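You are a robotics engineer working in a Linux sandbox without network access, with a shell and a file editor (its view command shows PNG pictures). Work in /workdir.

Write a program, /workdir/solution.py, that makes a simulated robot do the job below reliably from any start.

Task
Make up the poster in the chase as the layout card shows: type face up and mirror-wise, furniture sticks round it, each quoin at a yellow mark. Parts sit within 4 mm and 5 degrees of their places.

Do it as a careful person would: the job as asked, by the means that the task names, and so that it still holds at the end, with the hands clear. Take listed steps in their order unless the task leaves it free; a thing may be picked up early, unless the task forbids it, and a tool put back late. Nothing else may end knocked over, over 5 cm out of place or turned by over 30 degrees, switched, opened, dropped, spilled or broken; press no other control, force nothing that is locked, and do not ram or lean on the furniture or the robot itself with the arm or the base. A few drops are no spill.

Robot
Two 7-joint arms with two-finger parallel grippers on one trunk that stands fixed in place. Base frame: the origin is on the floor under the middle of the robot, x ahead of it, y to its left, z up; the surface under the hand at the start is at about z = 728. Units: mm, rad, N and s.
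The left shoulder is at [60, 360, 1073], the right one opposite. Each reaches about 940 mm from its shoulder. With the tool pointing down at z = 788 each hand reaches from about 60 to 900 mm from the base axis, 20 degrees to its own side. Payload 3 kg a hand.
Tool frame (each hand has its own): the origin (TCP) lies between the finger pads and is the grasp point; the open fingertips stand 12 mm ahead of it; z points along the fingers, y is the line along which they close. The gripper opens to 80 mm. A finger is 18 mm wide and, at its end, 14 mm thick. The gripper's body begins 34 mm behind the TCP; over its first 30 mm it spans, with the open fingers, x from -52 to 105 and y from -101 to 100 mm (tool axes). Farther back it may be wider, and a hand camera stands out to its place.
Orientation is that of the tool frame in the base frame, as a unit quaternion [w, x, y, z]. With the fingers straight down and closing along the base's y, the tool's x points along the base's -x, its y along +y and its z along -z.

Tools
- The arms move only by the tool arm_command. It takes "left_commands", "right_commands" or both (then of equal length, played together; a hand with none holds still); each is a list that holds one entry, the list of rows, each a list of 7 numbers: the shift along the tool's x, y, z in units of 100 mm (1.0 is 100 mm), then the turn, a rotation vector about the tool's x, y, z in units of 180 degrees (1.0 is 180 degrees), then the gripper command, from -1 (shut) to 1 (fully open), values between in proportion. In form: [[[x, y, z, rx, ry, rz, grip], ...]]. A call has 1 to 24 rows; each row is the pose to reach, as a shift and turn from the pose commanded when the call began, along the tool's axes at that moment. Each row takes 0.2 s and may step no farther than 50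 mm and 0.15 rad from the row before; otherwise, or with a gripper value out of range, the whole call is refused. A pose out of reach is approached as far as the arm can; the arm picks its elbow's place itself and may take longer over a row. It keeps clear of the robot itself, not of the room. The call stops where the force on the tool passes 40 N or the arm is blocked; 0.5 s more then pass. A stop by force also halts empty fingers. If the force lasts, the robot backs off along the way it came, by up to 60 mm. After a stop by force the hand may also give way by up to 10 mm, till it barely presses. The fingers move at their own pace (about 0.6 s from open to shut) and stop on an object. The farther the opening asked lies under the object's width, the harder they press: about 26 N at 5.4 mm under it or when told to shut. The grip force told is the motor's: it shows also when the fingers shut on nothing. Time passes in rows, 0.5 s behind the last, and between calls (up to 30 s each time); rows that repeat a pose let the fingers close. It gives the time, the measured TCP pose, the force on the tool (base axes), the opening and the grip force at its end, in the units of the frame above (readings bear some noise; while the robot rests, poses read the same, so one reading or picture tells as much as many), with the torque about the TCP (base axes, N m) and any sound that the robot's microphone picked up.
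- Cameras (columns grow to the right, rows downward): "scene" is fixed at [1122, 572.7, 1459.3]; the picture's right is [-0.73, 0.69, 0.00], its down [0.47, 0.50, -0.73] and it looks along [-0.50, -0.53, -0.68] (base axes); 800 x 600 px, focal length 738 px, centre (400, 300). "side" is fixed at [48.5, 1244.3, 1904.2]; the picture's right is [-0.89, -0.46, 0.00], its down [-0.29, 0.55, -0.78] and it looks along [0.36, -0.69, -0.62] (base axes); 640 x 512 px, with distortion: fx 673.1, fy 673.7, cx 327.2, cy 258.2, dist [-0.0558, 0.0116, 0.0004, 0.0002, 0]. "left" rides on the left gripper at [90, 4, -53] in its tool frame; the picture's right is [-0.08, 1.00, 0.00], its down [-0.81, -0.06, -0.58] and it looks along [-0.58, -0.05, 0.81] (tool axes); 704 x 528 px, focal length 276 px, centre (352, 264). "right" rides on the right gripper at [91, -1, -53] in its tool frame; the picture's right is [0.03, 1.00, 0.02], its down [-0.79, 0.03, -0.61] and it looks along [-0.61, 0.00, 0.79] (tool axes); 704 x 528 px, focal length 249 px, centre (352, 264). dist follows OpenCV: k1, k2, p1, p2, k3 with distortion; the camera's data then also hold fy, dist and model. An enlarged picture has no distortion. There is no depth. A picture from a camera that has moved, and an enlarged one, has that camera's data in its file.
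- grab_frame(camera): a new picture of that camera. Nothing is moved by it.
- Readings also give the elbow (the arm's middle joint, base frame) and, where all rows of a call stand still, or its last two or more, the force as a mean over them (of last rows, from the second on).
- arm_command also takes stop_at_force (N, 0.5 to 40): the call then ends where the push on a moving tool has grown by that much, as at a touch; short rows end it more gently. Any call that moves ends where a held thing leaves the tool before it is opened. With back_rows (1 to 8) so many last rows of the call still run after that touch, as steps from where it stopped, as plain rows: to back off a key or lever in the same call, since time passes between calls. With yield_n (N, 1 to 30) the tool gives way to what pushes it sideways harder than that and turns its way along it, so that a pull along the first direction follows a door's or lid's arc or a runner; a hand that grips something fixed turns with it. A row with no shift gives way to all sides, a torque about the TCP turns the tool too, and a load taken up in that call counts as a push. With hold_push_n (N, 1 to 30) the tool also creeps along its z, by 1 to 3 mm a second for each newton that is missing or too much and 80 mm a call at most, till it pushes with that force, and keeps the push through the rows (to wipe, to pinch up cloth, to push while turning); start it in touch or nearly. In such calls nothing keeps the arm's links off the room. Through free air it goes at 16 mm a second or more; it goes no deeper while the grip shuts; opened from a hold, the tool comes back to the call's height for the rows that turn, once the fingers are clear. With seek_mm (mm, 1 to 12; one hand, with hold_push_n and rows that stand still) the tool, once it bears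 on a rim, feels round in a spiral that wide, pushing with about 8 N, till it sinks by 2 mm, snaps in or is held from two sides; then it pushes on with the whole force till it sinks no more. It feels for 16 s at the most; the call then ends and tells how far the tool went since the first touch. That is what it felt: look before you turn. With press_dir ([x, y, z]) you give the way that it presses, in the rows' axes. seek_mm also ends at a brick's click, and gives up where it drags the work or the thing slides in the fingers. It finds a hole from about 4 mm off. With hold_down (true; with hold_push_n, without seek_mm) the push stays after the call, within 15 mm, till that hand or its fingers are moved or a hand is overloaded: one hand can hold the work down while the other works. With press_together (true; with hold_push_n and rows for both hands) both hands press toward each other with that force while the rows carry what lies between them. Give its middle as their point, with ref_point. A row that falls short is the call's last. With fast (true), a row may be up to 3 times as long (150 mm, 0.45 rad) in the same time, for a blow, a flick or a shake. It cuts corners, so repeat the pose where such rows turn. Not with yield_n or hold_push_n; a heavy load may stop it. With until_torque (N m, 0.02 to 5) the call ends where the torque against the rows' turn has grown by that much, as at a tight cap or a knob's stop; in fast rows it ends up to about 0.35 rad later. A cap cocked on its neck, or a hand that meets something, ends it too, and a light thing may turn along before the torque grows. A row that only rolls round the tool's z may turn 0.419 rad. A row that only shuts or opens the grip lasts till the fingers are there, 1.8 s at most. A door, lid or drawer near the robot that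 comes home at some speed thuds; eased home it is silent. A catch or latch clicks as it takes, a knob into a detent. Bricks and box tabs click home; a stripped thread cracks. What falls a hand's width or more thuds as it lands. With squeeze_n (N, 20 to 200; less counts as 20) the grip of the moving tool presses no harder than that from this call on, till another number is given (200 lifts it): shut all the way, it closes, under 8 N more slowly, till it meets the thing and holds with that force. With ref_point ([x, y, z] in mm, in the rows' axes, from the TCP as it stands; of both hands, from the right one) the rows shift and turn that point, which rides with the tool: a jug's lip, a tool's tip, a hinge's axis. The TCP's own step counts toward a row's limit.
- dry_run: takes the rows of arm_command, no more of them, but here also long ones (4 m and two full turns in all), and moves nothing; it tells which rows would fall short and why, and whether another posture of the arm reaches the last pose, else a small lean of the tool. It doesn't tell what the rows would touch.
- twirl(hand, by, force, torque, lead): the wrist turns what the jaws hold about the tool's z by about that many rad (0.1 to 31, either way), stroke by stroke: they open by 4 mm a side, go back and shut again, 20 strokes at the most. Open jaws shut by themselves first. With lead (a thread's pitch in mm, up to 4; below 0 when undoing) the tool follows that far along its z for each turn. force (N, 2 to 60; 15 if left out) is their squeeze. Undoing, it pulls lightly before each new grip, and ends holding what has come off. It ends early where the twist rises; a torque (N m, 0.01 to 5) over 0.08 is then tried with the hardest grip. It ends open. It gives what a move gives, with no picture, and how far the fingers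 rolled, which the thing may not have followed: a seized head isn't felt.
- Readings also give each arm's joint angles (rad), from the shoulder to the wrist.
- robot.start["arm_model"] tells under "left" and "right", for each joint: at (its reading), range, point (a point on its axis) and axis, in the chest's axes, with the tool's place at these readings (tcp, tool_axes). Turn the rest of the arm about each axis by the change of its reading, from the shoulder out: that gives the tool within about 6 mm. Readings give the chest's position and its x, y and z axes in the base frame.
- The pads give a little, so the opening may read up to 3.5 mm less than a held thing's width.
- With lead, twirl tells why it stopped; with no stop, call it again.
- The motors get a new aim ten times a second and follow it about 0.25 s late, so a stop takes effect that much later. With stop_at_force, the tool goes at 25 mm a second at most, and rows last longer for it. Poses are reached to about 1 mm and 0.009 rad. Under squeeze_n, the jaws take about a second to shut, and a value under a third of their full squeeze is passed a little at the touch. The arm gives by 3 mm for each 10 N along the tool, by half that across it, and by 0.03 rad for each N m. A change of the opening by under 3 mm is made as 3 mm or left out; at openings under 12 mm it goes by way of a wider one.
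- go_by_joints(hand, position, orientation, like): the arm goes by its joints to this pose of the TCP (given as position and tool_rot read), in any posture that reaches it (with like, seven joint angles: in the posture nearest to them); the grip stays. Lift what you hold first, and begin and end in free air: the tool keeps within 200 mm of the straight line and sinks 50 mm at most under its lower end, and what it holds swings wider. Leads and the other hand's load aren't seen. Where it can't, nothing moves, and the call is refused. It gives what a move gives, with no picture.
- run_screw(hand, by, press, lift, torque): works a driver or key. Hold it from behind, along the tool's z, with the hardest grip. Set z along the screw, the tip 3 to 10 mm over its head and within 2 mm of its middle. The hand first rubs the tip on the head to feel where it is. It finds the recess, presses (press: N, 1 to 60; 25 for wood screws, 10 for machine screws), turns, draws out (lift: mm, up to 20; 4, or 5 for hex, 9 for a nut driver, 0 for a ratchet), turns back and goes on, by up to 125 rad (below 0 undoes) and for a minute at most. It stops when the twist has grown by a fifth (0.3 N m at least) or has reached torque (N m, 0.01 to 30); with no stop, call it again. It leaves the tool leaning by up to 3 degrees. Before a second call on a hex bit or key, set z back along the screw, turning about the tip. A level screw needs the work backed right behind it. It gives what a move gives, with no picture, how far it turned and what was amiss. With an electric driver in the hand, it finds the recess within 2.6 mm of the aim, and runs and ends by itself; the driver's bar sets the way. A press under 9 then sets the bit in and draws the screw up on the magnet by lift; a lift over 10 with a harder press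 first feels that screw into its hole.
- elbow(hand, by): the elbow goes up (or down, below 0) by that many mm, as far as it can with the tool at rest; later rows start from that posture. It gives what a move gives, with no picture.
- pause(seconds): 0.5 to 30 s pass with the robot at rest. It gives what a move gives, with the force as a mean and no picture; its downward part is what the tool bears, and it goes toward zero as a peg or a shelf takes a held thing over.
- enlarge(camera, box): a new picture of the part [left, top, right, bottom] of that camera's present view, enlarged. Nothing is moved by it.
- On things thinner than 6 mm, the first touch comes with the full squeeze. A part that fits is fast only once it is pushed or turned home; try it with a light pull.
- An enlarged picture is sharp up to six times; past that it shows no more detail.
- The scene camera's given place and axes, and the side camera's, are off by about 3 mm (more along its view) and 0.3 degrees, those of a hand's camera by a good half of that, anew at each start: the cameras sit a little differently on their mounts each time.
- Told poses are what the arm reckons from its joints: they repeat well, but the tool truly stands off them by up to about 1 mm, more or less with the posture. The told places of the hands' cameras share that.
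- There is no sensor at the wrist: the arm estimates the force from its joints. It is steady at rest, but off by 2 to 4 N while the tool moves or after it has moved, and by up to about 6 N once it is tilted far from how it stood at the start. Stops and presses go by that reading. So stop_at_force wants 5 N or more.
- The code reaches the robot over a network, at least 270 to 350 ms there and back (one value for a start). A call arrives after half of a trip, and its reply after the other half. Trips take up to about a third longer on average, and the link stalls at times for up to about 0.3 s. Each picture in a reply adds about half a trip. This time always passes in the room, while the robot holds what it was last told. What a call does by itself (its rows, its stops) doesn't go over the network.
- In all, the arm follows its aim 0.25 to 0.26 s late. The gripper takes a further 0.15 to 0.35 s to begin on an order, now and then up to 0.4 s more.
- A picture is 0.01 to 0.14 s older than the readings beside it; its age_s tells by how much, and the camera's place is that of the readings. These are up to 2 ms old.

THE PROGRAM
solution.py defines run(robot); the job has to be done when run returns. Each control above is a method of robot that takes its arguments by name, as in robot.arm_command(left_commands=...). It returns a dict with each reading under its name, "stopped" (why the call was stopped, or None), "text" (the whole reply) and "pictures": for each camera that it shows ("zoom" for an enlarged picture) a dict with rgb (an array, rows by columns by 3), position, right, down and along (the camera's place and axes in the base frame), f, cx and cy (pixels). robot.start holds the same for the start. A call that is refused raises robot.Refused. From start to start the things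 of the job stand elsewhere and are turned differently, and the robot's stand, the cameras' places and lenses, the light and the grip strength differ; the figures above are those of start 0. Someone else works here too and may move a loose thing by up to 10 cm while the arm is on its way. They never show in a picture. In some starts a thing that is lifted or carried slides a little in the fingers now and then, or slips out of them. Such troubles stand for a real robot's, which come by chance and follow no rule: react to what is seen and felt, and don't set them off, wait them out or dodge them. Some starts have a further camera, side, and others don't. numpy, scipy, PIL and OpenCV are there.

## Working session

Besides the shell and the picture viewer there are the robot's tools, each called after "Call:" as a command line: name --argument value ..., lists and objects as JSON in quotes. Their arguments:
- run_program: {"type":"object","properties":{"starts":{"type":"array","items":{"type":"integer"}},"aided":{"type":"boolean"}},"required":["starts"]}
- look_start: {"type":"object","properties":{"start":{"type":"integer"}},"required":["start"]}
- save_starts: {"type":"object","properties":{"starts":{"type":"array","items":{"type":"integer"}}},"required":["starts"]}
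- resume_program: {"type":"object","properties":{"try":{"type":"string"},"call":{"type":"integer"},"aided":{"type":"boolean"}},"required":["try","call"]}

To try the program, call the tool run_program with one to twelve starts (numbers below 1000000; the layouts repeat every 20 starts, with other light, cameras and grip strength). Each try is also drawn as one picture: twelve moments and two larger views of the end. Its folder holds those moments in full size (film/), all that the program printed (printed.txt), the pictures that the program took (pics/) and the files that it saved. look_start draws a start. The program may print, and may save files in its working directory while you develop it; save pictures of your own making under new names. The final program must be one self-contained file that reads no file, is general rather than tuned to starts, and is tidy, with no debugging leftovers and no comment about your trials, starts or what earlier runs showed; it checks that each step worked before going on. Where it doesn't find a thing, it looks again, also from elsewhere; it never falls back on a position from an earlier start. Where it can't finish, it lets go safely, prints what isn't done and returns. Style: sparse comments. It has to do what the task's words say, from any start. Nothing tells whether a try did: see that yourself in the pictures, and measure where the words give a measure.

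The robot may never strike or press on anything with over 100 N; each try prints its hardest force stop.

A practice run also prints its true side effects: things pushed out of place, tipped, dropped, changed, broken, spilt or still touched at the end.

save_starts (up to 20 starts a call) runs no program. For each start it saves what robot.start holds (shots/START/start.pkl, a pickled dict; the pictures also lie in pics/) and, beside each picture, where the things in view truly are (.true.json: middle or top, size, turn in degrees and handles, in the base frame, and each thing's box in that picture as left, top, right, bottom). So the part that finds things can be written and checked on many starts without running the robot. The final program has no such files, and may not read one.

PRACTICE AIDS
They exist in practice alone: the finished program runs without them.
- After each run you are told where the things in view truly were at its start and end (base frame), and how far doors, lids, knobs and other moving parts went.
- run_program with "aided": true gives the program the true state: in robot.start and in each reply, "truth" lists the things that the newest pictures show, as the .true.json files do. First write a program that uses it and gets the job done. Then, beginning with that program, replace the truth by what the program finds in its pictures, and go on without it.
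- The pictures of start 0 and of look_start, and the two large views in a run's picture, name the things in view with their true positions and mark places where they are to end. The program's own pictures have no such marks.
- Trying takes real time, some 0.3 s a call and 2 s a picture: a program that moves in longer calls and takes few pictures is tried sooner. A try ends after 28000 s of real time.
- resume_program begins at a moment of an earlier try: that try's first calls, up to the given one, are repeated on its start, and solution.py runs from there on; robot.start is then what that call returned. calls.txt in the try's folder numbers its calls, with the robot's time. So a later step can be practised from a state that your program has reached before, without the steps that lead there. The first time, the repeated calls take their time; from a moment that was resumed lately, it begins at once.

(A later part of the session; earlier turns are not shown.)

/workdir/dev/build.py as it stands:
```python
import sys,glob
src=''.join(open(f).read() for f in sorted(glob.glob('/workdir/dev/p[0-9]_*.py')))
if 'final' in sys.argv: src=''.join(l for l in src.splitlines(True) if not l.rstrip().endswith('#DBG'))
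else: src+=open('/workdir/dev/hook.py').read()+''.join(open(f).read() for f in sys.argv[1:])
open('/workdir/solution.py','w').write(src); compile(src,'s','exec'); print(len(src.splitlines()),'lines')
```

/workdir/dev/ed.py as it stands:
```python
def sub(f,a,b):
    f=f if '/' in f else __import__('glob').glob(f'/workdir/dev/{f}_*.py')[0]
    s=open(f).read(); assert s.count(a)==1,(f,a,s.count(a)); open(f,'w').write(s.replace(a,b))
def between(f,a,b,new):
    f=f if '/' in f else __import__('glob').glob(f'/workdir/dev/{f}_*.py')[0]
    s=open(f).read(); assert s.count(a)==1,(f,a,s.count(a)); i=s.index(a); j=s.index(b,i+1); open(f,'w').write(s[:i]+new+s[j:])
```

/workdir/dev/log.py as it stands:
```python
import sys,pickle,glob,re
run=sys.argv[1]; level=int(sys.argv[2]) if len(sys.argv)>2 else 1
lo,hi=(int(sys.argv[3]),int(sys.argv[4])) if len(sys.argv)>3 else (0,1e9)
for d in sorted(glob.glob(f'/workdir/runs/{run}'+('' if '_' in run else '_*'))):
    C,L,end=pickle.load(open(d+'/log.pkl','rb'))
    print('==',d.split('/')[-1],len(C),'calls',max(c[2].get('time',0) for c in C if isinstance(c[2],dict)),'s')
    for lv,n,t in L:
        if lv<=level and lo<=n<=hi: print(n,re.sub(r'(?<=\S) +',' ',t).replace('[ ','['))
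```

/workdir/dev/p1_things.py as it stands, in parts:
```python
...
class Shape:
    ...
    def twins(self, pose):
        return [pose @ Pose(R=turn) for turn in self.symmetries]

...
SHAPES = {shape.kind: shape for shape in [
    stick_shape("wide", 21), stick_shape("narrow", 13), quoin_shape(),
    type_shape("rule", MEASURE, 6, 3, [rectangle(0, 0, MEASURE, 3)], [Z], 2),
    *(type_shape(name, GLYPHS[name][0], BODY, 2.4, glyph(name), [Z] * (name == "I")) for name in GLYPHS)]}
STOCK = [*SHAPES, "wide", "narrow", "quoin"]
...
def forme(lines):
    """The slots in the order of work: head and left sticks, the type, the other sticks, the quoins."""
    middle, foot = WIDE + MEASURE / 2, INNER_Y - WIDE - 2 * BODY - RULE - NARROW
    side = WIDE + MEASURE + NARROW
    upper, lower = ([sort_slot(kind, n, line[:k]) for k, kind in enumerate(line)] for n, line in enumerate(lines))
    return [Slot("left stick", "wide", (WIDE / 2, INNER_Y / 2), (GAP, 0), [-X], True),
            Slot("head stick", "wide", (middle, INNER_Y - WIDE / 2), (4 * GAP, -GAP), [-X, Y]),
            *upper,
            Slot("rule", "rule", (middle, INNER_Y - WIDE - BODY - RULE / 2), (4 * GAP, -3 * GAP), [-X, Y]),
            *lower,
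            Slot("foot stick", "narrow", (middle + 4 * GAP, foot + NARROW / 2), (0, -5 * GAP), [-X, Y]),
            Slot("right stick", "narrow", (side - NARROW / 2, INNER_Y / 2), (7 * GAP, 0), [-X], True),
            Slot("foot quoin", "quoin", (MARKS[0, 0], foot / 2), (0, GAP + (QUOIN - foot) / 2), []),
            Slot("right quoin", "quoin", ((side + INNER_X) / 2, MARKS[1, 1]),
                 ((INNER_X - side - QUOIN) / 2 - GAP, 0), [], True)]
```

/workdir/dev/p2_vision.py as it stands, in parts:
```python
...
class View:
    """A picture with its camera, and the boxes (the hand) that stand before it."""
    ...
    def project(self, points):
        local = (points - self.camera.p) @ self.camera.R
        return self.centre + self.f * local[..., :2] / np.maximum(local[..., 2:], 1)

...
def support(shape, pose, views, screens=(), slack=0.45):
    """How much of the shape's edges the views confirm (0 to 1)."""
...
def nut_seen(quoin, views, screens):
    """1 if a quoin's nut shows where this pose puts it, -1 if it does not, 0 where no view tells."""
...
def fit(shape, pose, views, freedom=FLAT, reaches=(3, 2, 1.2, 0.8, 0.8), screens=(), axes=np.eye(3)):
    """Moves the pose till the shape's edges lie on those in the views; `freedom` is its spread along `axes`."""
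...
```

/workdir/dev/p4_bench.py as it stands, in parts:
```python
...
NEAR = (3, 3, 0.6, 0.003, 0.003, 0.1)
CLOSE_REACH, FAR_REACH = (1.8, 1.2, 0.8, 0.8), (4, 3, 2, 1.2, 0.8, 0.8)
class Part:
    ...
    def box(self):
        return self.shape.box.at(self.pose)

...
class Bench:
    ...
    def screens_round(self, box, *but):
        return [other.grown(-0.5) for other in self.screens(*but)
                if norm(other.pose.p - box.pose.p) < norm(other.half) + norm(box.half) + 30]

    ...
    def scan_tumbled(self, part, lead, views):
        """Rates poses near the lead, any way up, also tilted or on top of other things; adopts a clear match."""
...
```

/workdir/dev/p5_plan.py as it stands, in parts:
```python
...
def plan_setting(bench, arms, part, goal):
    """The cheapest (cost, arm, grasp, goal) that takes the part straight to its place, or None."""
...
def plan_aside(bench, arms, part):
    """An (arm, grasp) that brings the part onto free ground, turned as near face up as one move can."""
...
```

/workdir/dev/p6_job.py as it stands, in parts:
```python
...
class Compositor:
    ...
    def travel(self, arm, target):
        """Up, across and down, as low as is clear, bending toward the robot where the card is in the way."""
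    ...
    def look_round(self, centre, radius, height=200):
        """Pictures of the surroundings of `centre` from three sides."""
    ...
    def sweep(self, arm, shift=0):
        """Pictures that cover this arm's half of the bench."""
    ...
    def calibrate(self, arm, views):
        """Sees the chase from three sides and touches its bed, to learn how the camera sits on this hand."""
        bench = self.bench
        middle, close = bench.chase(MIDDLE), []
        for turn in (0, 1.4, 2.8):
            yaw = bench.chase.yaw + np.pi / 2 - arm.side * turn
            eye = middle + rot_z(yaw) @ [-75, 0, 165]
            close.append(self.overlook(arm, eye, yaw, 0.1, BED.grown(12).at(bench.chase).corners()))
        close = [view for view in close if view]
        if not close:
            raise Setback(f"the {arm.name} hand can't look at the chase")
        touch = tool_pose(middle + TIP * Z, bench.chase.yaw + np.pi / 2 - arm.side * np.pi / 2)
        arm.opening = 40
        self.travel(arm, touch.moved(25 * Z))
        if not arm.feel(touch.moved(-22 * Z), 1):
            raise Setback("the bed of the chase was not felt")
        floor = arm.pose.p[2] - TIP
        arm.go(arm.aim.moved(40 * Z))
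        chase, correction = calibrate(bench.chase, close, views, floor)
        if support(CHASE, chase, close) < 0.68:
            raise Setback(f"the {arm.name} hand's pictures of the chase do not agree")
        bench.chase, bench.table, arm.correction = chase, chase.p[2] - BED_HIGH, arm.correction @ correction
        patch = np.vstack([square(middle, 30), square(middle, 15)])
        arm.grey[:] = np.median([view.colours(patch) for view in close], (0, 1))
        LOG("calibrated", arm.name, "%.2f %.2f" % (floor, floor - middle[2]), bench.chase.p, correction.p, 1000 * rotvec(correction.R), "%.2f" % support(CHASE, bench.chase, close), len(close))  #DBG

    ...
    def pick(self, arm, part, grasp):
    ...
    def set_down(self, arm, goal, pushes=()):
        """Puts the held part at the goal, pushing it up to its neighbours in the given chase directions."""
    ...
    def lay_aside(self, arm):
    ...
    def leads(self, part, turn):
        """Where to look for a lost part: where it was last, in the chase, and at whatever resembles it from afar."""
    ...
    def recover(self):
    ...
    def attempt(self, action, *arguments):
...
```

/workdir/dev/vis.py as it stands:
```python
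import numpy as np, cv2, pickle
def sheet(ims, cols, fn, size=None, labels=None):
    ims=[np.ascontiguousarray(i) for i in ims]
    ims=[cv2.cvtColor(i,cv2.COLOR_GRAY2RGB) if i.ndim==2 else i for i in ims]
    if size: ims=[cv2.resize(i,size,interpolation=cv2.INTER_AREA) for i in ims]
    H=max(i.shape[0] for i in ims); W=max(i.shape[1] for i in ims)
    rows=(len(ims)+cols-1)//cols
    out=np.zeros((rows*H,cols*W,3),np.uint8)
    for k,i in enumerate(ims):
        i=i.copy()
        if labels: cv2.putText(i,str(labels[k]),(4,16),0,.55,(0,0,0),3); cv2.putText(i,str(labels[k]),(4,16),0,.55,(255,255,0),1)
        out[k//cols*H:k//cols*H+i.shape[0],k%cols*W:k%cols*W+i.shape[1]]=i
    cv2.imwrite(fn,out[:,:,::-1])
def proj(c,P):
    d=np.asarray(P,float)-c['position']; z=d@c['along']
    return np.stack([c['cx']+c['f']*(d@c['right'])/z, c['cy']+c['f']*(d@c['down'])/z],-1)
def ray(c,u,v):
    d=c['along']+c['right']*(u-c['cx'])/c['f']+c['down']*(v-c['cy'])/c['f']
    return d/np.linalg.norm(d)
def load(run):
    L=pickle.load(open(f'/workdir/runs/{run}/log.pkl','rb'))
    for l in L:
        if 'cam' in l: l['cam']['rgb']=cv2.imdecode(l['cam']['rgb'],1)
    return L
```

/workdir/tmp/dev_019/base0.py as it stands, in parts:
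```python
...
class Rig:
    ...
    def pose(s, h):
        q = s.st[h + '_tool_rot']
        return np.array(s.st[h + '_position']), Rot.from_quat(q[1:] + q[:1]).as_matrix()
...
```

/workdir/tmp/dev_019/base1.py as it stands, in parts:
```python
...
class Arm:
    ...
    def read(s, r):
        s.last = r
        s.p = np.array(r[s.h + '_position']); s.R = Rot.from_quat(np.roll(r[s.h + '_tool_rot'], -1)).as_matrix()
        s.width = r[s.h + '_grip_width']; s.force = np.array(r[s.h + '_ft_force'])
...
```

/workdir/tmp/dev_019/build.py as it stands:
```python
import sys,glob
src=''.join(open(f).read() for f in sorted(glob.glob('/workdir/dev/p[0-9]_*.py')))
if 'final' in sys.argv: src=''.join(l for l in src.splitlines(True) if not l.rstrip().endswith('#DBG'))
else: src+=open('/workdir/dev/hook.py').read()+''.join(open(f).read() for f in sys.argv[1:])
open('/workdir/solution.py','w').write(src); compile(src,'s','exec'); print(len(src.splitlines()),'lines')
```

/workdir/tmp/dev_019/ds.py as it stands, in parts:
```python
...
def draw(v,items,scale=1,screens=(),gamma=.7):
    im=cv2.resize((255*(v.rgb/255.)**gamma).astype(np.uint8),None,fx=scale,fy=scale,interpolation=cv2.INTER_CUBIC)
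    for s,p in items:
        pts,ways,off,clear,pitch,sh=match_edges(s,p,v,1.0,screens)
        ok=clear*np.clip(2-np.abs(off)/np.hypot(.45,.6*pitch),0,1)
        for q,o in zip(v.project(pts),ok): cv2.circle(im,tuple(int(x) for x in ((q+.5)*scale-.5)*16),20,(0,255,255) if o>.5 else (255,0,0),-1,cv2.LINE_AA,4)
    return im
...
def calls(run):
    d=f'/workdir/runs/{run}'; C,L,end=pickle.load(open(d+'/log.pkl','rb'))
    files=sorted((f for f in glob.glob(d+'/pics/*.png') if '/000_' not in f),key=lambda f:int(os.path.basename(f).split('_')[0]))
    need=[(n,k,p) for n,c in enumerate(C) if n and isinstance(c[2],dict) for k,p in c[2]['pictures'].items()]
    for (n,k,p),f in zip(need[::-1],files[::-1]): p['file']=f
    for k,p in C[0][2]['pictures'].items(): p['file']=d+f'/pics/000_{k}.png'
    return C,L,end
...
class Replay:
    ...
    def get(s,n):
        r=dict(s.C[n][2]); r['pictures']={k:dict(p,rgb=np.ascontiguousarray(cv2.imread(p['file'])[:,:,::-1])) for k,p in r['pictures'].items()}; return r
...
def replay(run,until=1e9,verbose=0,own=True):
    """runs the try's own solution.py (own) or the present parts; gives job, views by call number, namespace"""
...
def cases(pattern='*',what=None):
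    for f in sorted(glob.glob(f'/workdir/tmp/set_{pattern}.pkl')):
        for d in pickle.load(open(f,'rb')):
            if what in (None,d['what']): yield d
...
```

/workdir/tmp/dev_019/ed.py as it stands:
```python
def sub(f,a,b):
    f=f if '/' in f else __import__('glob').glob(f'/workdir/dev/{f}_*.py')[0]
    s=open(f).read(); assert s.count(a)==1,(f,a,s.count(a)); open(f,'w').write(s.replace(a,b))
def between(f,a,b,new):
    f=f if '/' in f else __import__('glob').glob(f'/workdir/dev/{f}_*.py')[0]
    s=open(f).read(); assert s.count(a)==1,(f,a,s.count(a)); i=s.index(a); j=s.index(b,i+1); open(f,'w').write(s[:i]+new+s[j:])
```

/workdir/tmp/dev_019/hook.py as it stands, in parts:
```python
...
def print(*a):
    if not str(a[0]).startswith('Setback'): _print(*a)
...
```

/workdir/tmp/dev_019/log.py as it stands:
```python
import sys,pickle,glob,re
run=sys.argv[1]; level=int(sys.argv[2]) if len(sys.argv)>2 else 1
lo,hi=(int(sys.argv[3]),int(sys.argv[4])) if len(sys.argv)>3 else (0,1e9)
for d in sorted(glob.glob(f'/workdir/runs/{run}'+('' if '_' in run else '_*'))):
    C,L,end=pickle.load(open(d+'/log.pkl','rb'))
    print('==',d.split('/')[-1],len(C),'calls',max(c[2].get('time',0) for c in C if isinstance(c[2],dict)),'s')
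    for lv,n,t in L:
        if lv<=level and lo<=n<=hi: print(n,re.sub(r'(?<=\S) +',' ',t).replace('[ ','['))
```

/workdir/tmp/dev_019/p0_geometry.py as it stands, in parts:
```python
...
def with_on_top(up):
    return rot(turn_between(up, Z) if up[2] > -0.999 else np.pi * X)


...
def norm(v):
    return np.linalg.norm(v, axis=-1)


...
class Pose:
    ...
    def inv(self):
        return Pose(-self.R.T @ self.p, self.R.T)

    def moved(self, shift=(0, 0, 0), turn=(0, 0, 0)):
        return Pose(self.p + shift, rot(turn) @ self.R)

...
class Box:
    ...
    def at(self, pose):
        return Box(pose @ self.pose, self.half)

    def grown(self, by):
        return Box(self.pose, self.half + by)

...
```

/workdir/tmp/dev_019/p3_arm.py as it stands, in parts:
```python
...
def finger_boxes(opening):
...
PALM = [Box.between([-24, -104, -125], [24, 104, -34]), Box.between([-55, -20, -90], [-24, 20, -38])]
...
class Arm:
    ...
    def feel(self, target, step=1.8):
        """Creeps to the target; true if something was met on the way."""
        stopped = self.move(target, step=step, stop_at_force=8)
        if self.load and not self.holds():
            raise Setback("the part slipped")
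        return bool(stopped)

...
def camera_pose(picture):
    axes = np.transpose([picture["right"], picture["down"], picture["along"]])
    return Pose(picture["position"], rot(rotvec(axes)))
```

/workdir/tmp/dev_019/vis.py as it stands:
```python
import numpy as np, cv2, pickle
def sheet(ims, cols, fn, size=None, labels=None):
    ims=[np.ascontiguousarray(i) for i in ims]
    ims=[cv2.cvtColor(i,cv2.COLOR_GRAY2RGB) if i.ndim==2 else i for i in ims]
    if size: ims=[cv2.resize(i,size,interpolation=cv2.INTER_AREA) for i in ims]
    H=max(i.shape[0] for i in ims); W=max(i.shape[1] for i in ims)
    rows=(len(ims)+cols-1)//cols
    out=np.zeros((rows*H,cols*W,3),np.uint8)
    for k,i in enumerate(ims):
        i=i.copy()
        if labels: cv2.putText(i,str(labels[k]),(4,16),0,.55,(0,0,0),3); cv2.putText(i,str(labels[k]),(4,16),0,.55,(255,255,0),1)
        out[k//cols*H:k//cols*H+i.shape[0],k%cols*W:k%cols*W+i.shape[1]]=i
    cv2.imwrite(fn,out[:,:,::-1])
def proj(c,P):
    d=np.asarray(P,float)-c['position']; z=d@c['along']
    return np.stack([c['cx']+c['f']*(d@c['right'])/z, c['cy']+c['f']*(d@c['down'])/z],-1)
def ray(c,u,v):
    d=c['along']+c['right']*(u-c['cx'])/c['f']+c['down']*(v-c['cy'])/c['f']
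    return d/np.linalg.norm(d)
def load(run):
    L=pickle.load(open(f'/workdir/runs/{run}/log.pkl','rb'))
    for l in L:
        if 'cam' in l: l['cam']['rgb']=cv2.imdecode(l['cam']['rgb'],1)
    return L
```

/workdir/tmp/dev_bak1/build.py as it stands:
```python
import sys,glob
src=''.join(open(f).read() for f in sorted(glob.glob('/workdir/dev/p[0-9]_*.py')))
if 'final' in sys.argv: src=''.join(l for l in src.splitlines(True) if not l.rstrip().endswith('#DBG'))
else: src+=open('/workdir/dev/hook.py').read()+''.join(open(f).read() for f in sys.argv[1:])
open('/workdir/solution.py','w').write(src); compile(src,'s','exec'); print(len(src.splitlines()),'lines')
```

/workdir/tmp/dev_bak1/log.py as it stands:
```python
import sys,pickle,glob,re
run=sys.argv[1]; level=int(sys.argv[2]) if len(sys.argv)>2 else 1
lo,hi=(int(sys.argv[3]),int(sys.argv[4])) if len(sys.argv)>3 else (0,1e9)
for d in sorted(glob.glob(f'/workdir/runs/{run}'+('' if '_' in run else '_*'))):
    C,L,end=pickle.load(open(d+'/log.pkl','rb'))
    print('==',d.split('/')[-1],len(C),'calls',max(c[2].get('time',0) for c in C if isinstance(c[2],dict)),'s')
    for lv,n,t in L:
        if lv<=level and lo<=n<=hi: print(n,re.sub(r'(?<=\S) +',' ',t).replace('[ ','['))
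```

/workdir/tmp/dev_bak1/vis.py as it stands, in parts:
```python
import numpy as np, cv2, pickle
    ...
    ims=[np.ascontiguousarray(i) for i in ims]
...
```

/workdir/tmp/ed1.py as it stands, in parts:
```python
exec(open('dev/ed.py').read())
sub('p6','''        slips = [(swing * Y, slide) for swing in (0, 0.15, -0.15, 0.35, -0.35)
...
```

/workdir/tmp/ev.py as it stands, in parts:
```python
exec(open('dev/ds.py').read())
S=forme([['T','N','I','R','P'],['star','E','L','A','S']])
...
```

View /workdir/tmp/mont.png

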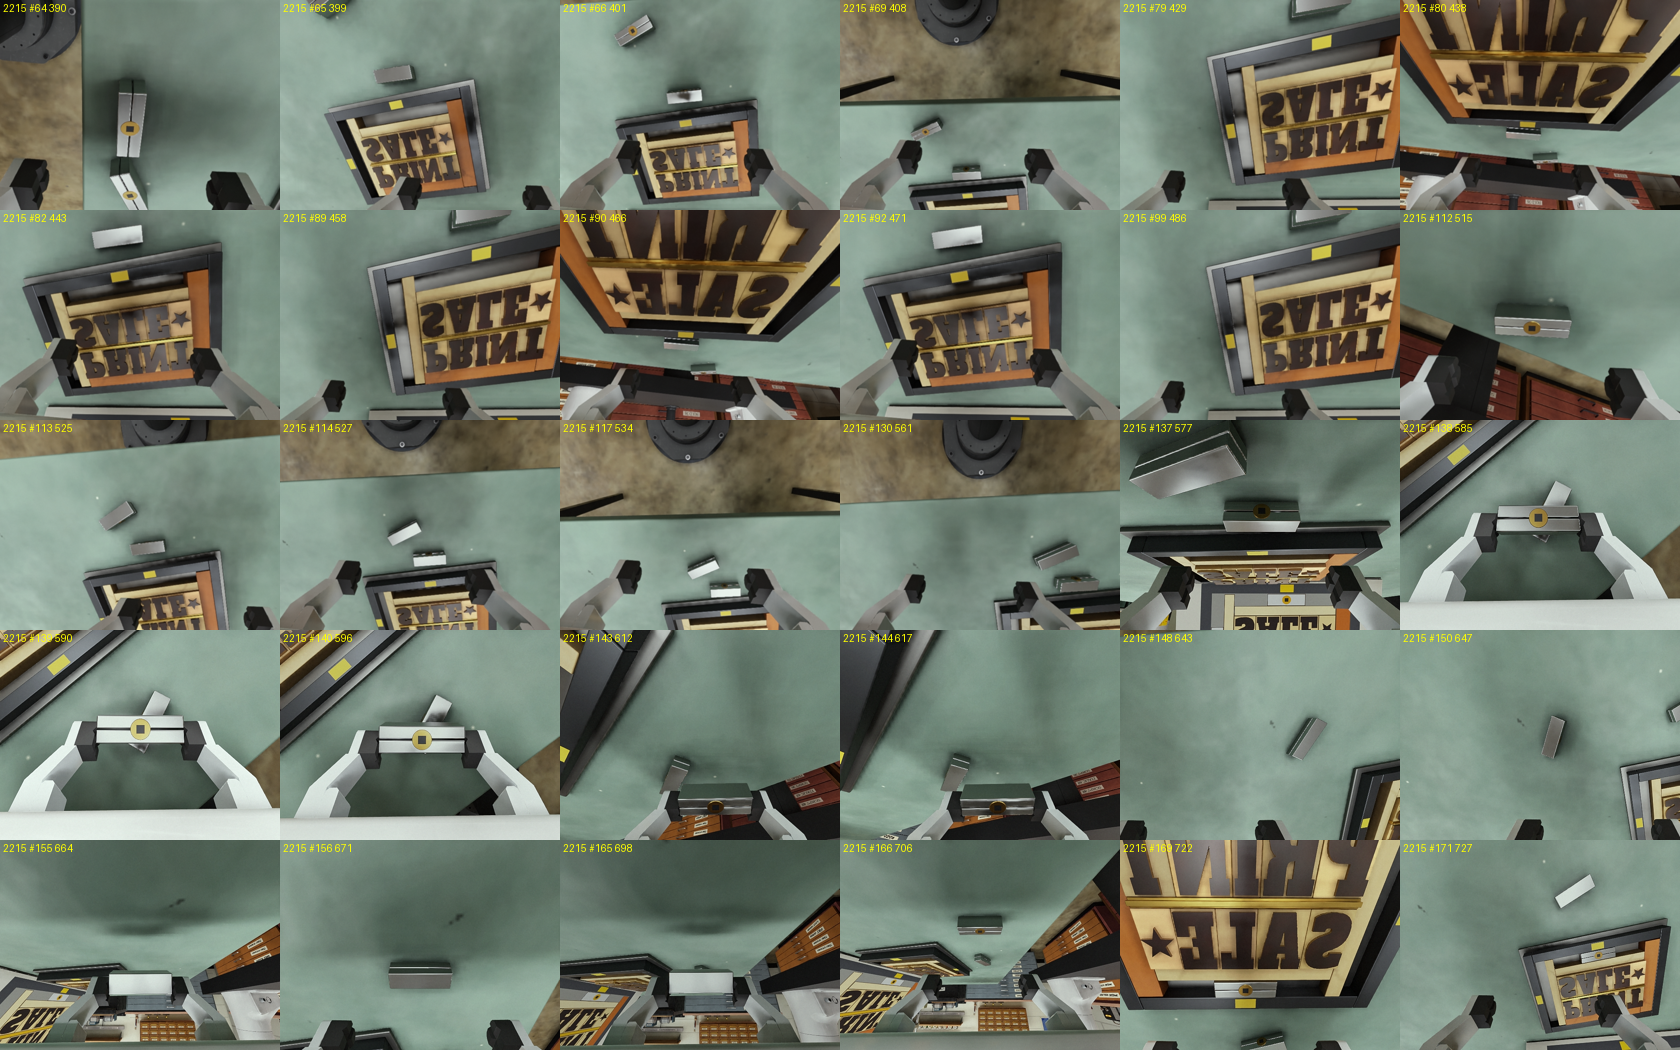

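```bash
cd /workdir && python3 dev/log.py 031_start2215 1 | grep "CHORE fill" | tail -2; cat > tmp/q0.py <<'E'
exec(open('dev/ds.py').read())
C,L,end=calls('031_start2215'); n=[n for lv,n,s in L if 'foot quoin' in s][0]
job,views,ns=replay('031_start2215',n,own=False); b=job.bench
P=lambda p: p and (p.p,p.R)
pickle.dump(dict(chase=P(b.chase),card=P(b.card),table=b.table,ground=b.ground,parts=[P(p.pose) for p in b.parts],arms=[(P(a.mount),P(a.correction),a.grey,a.f) for a in job.arms]),open('tmp/q0.pkl','wb'))
E
python3 tmp/q0.py; cat > tmp/q1.py <<'E'
exec(open('dev/ds.py').read())
import json
LOG=lambda *a,**k:0
D=pickle.load(open('tmp/q0.pkl','rb')); Q=lambda p:p and Pose(*p)
fs=sorted(glob.glob('runs/030_start2215/pics/*_zoom.png'))
def bench():
    b=Bench(); b.chase,b.card,b.table,b.ground=Q(D['chase']),Q(D['card']),D['table'],D['ground']
    for p,a in zip(b.parts,D['parts']): p.pose=Q(a)
    return b
def V(i,hand=0):
    j=json.load(open(fs[i][:-4]+'.json')); m,c,g,f=D['arms'][hand]; cam=camera_pose(j); tool=cam@Q(m).inv()
    return View(np.ascontiguousarray(cv2.imread(fs[i])[:,:,::-1]),cam@Q(c),j['f'],[j['cx']-.5,j['cy']-.5],[x.grown(1).at(tool) for x in finger_boxes(80)+PALM],g)
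def hand(i):
    cam=camera_pose(json.load(open(fs[i][:-4]+'.json')))
    return int(np.argmin([abs((cam@Q(a[0]).inv()).R[:,1]-Y).sum() for a in D['arms']]))
def crop(v,s,p,scr=()):
    im=draw(v,[(s,p)],3,scr); u=(v.project(p.p)*3).astype(int); im=np.pad(im,((400,400),(400,400),(0,0)))
    u=np.clip(u,-200,np.array(im.shape[1::-1])-600)
    return cv2.resize(im[u[1]+250:u[1]+550,u[0]+200:u[0]+600],(280,210),interpolation=cv2.INTER_AREA)
if len(sys.argv)>1:
    rows=[]
    for i0,lead in ((65,[470,110]),(113,[450,60])):
        b=bench(); qs=sorted([p for p in b.parts if p.shape.kind=='quoin'],key=lambda p:-p.pose.p[1]); q=qs[0]; l=Pose([*lead,760],q.pose.R); q.pose=None
        if i0>100: qs[1].pose=None
        vs=[V(i,hand(i)) for i in range(i0,i0+3)]
        r=sorted(b.scan_tumbled(q,l,vs),key=lambda e:-e[0]); print(i0,q.pose and q.pose.p); shown=[]
        for bel,s,p in r:
            if any(norm(p.p-o.p)<3 and np.trace(p.R@o.R.T)>2.9 for x in shown for o in s.twins(x)): continue
            shown.append(p); scr=b.screens_round(s.box.at(p),q)
            print('  %.2f'%bel,p.p,p.R[2],[round(support(s,p,[v],scr),2) for v in vs],[round(float(nut_seen(p,[v],scr)),1) for v in vs])
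            if len(shown)>4: break
        rows.append(np.hstack([crop(v,s,p) for p in shown[:2] for v in vs]))
    cv2.imwrite('tmp/q1.png',np.vstack(rows)[:,:,::-1])
E
python3 tmp/q1.py x | sed 's/np.float64//g'
```

```text
83 CHORE fill ['head stick'] 2
Setback: stopped in row 8 (right hand): the held thing left the tool; the commanded pose is now the measured one
65 None
  0.73 [502.24 109.7  733.08] [ 0. -1.  0.] [(0.66), (0.49), (0.76)] [0.0, 1.0, 0.0]
  0.71 [594.    32.22 738.94] [-0.  1. -0.] [(0.7), (0.29), (0.71)] [0.0, 0.0, 0.0]
  0.71 [594.    32.22 738.94] [0. 1. 0.] [(0.7), (0.29), (0.71)] [0.0, 0.0, 0.0]
  0.66 [502.1  109.67 733.11] [ 0.  1. -0.] [(0.64), (0.56), (0.75)] [0.0, 0.0, 0.0]
  0.62 [568.19  75.07 738.75] [ 0.01 -0.98  0.2 ] [(0.64), (0.49), (0.82)] [0.0, 0.0, 0.0]
113 None
  0.67 [502.77 109.87 732.87] [-0.  1.  0.] [(0.54), (0.61), (0.55)] [0.0, 1.0, 1.0]
  0.63 [502.61 109.75 733.03] [ 0.  1. -0.] [(0.61), (0.65), (0.59)] [0.0, 0.0, 0.0]
  0.61 [457.93  66.66 732.87] [ 0. -1.  0.] [(0.59), (0.63), (0.57)] [0.0, 0.0, 0.0]
  0.53 [503.05 109.51 738.55] [-0.19 -0.94 -0.28] [(0.64), (0.42), (0.62)] [0.0, 1.0, 0.0]
  0.51 [567.03  75.17 739.23] [-0.   -1.    0.09] [(0.46), (0.54), (0.63)] [0.0, 0.0, 0.0]
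```

View /workdir/tmp/q1.png

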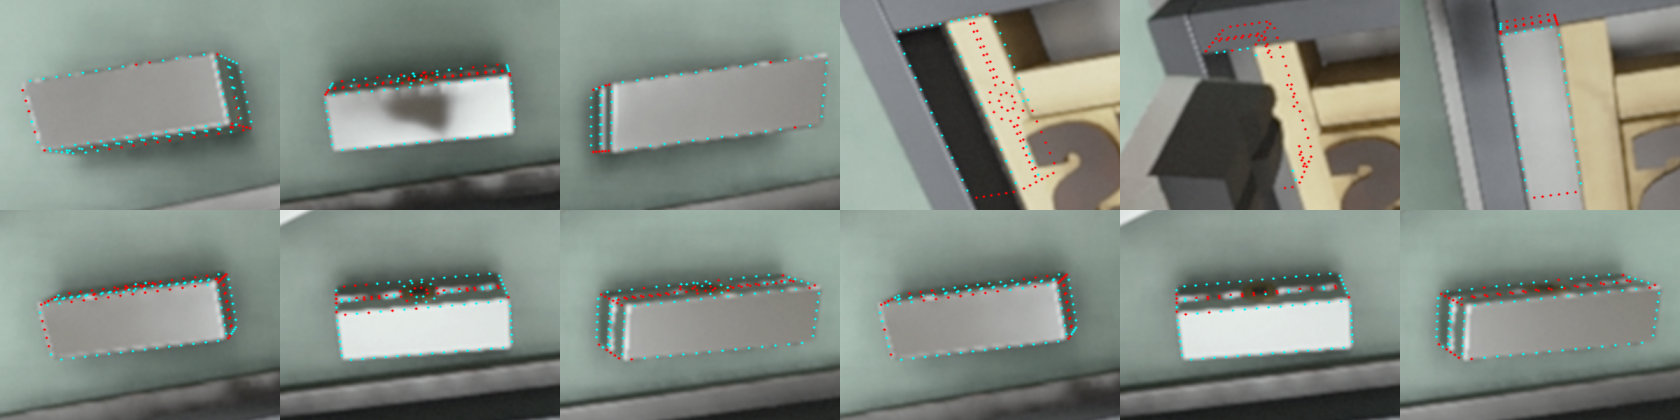

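```bash
cd /workdir && ls dev | tr '\n' ' '; ls tmp/set_* | wc -l; grep -l "cases(" tmp/*.py dev/*.py | tr '\n' ' '; python3 - <<'E'
exec(open('dev/ds.py').read())
c=collections.Counter()
for d in cases(): c[d['what'],STOCK[d['part']] if isinstance(d.get('part'),int) else None]+=1; last=d if d['what']!='refresh' else globals().get('last')
print(c); print({k:(v if k in('what','part','args','run','n') else '..') for k,v in last.items()})
E
```

```text
base0.py base1.py build.py collect.py ds.py ed.py hook.py log.py p0_geometry.py p1_things.py p2_vision.py p3_arm.py p4_bench.py p5_plan.py p6_job.py vis.py 14
tmp/e1.py tmp/e2.py tmp/e3.py tmp/e4.py tmp/e5.py tmp/e6.py tmp/e7.py tmp/e8.py tmp/h1.py tmp/h2.py dev/ds.py Counter({('refresh', None): 599, ('hold', None): 154, ('scan_tumbled', 'I'): 7, ('scan_tumbled', 'rule'): 6, ('scan_tumbled', 'quoin'): 5, ('scan_tumbled', 'wide'): 4, ('scan_tumbled', 'narrow'): 3, ('scan_tumbled', 'S'): 3, ('scan_tumbled', 'N'): 3, ('scan_tumbled', 'T'): 2, ('scan_tumbled', 'A'): 2, ('scan_tumbled', 'L'): 1, ('scan_tumbled', 'R'): 1, ('scan_tumbled', 'P'): 1, ('scan_tumbled', 'star'): 1})
{'what': 'hold', 'run': '016_start34', 'n': 443, 'chase': '..', 'card': '..', 'table': '..', 'ground': '..', 'parts': '..', 'views': '..', 'kind': '..', 'tool': '..', 'hold': '..'}
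```

```bash
cd /workdir && cat dev/collect.py; python3 - <<'E'
import glob,pickle,collections
for f in sorted(glob.glob('runs/0[123]*/log.pkl')):
    try: C,L,end=pickle.load(open(f,'rb'))
    except Exception: continue
    h=collections.Counter(s.split("'")[1] for lv,n,s in L if s.startswith('CHORE hunt'))
    if h.get('quoin'): print(f.split('/')[1],h['quoin'],end='; ')
E
grep -l "def run" tmp/*.py | tr '\n' ' '
```

```text
exec(open('/workdir/dev/ds.py').read())
def P(p): return p and (p.p.copy(),p.R.copy())
for a in sys.argv[1:]:
    run,until=a.split(':'); out=[]
    ns={}; exec(compile(open(f'/workdir/runs/{run}/solution.py').read().split('# ======== development hook')[0],'sol','exec'),ns)
    R=Replay(run,int(until)); ns['LOG']=lambda *a,level=1: None; ns['print']=lambda *a: None
    look=ns['Arm'].look
    def keep(self,*a,**k):
        v=look(self,*a,**k); c=R.C[R.n][2]
        v.meta=dict(n=R.n,file=c['pictures']['zoom']['file'],camera=P(v.camera),f=v.f,centre=v.centre,screens=[(P(b.pose),b.half) for b in v.screens],grey=v.grey,truth=c.get('truth')); return v
    ns['Arm'].look=keep
    def wrap_(name):
        f=getattr(ns['Bench'],name)
        def g(b,*a):
            d=dict(what=name,run=run,n=R.n,chase=P(b.chase),card=P(b.card),table=b.table,ground=b.ground,parts=[(P(p.pose),P((p.leads or [None])[0])) for p in b.parts])
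            if name=='refresh': d.update(views=[v.meta for v in a[0]],centre=a[1],radius=a[2])
            else: d.update(views=[v.meta for v in a[2]],part=b.parts.index(a[0]))
            out.append(d); return f(b,*a)
        setattr(ns['Bench'],name,g)
    wrap_('refresh'); wrap_('scan_tumbled')
    rh=ns['Compositor'].refit_hold
    def g2(job,arm,view):
        b=job.bench
        out.append(dict(what='hold',run=run,n=R.n,chase=P(b.chase),card=P(b.card),table=b.table,ground=b.ground,parts=[(P(p.pose),P((p.leads or [None])[0])) for p in b.parts],views=[view.meta],kind=arm.load.shape.kind,tool=P(arm.pose),hold=P(arm.hold)))
        return rh(job,arm,view)
    ns['Compositor'].refit_hold=g2
    try: ns['Compositor'](R).work()
    except Done as e: print(run,e,len(out))
    pickle.dump(out,open(f'/workdir/tmp/set_{run}.pkl','wb'))
010_start8 2; 013_start6 13; 015_start13 1; 016_start29 1; 016_start32 2; 016_start34 1; 017_start23 1; 018_start10 1; 018_start11 1; 019_start44 1; 019_start47 1; 021_start62 1; 021_start67 10; 021_start74 1; 021_start78 1; 026_start77 1; 027_start84 1; 027_start95 1; tmp/p6_old.py tmp/solution_028.py tmp/solution_030.py 
```

```bash
cd /workdir && python3 - <<'E'
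exec(open('dev/ed.py').read())
sub('p6','''        self.travel(arm, touch.moved(25 * Z))
        if not arm.feel(touch.moved(-22 * Z), 1):
''','''        self.travel(arm, touch.moved(24 * Z))
        if not any(arm.feel(touch.moved(height * Z), 0.7) for height in (8, -7, -22)):
''')
E
cat > dev/x_quoins.py <<'E'

_S=[]
_look=Arm.look
def _lk(self,*a):
    v=_look(self,*a); P=lambda p:(p.p,p.R); _lk.last=v
    v.meta=lambda n=len(_CALLS)-1: dict(n=n,camera=P(v.camera),f=v.f,centre=v.centre,screens=[(P(b.pose),b.half) for b in v.screens],grey=v.grey); return v
Arm.look=_lk
_chores=Compositor.chores
Compositor.chores=lambda s:(c for c in _chores(s) if not(c[1]==s.fill and c[2].shape.kind=='quoin'))
_work=Compositor.work
def _w(s):
    _work(s); b=s.bench; rng=np.random.default_rng(int(b.table*100)); P=lambda p:p and (p.p.copy(),p.R.copy())
    qs=[p for p in b.parts if p.shape.kind=='quoin']; Q=SHAPES['quoin']
    def note(what,views,centre):
        _S.append(dict(what=what,chase=P(b.chase),card=P(b.card),table=b.table,ground=b.ground,parts=[(P(p.pose),None) for p in b.parts],views=[v.meta() for v in views],centre=centre))
        _pickle.dump(_S,open('samples.pkl','wb'))
    wd=s.withdraw
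    def keep(arm,part):
        k=part.pose; wd(arm,part); v=_lk.last
        part.pose=fit(Q,k,[v],NEAR,FAR_REACH,b.screens_round(Q.box.at(k),part)); note('close',[v],part.pose.p)
        for q in qs: q.pose=q.pose or q.leads[0]
    s.withdraw=keep
    def shoot(q):
        c=q.pose.p+[*rng.uniform(-50,50,2),0]; note('round',s.look_round(c,170,rng.choice([200,200,160,260])),c)
    def turn(q,target):
        Q.uprightness=lambda up:max((t@up)@target for t in Q.symmetries)
        arm,g=plan_aside(b,s.arms,q); s.pick(arm,q,g); s.lay_aside(arm); shoot(q)
    def put(q,slot):
        goal=b.chase@slot.packed@Pose(rng.choice([0,15,-15,35,-35])*X,with_on_top(np.round(q.pose.R[2])))
        _,arm,g,goal=plan_setting(b,s.arms,q,goal); s.pick(arm,q,g); s.set_down(arm,goal); shoot(q); shoot(q)
    def do(f,q,*a):
        if q.pose and not any(x.load for x in s.arms):
            k=q.pose
            if not s.attempt(f,q,*a):
                s.recover()
                if not q.pose and len(q.leads)==1: q.pose=k
    for target in (Y,-Z,Y):
        for q in qs: do(turn,q,target)
    for arm in s.arms: note('sweep',s.sweep(arm),None)
    for q,slot in zip(qs,s.slots[-2:]): do(put,q,slot)
    for arm in s.arms: s.attempt(s.park,arm)
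Compositor.work=_w
E
python3 dev/build.py dev/x_quoins.py
```

```text
1826 lines
```

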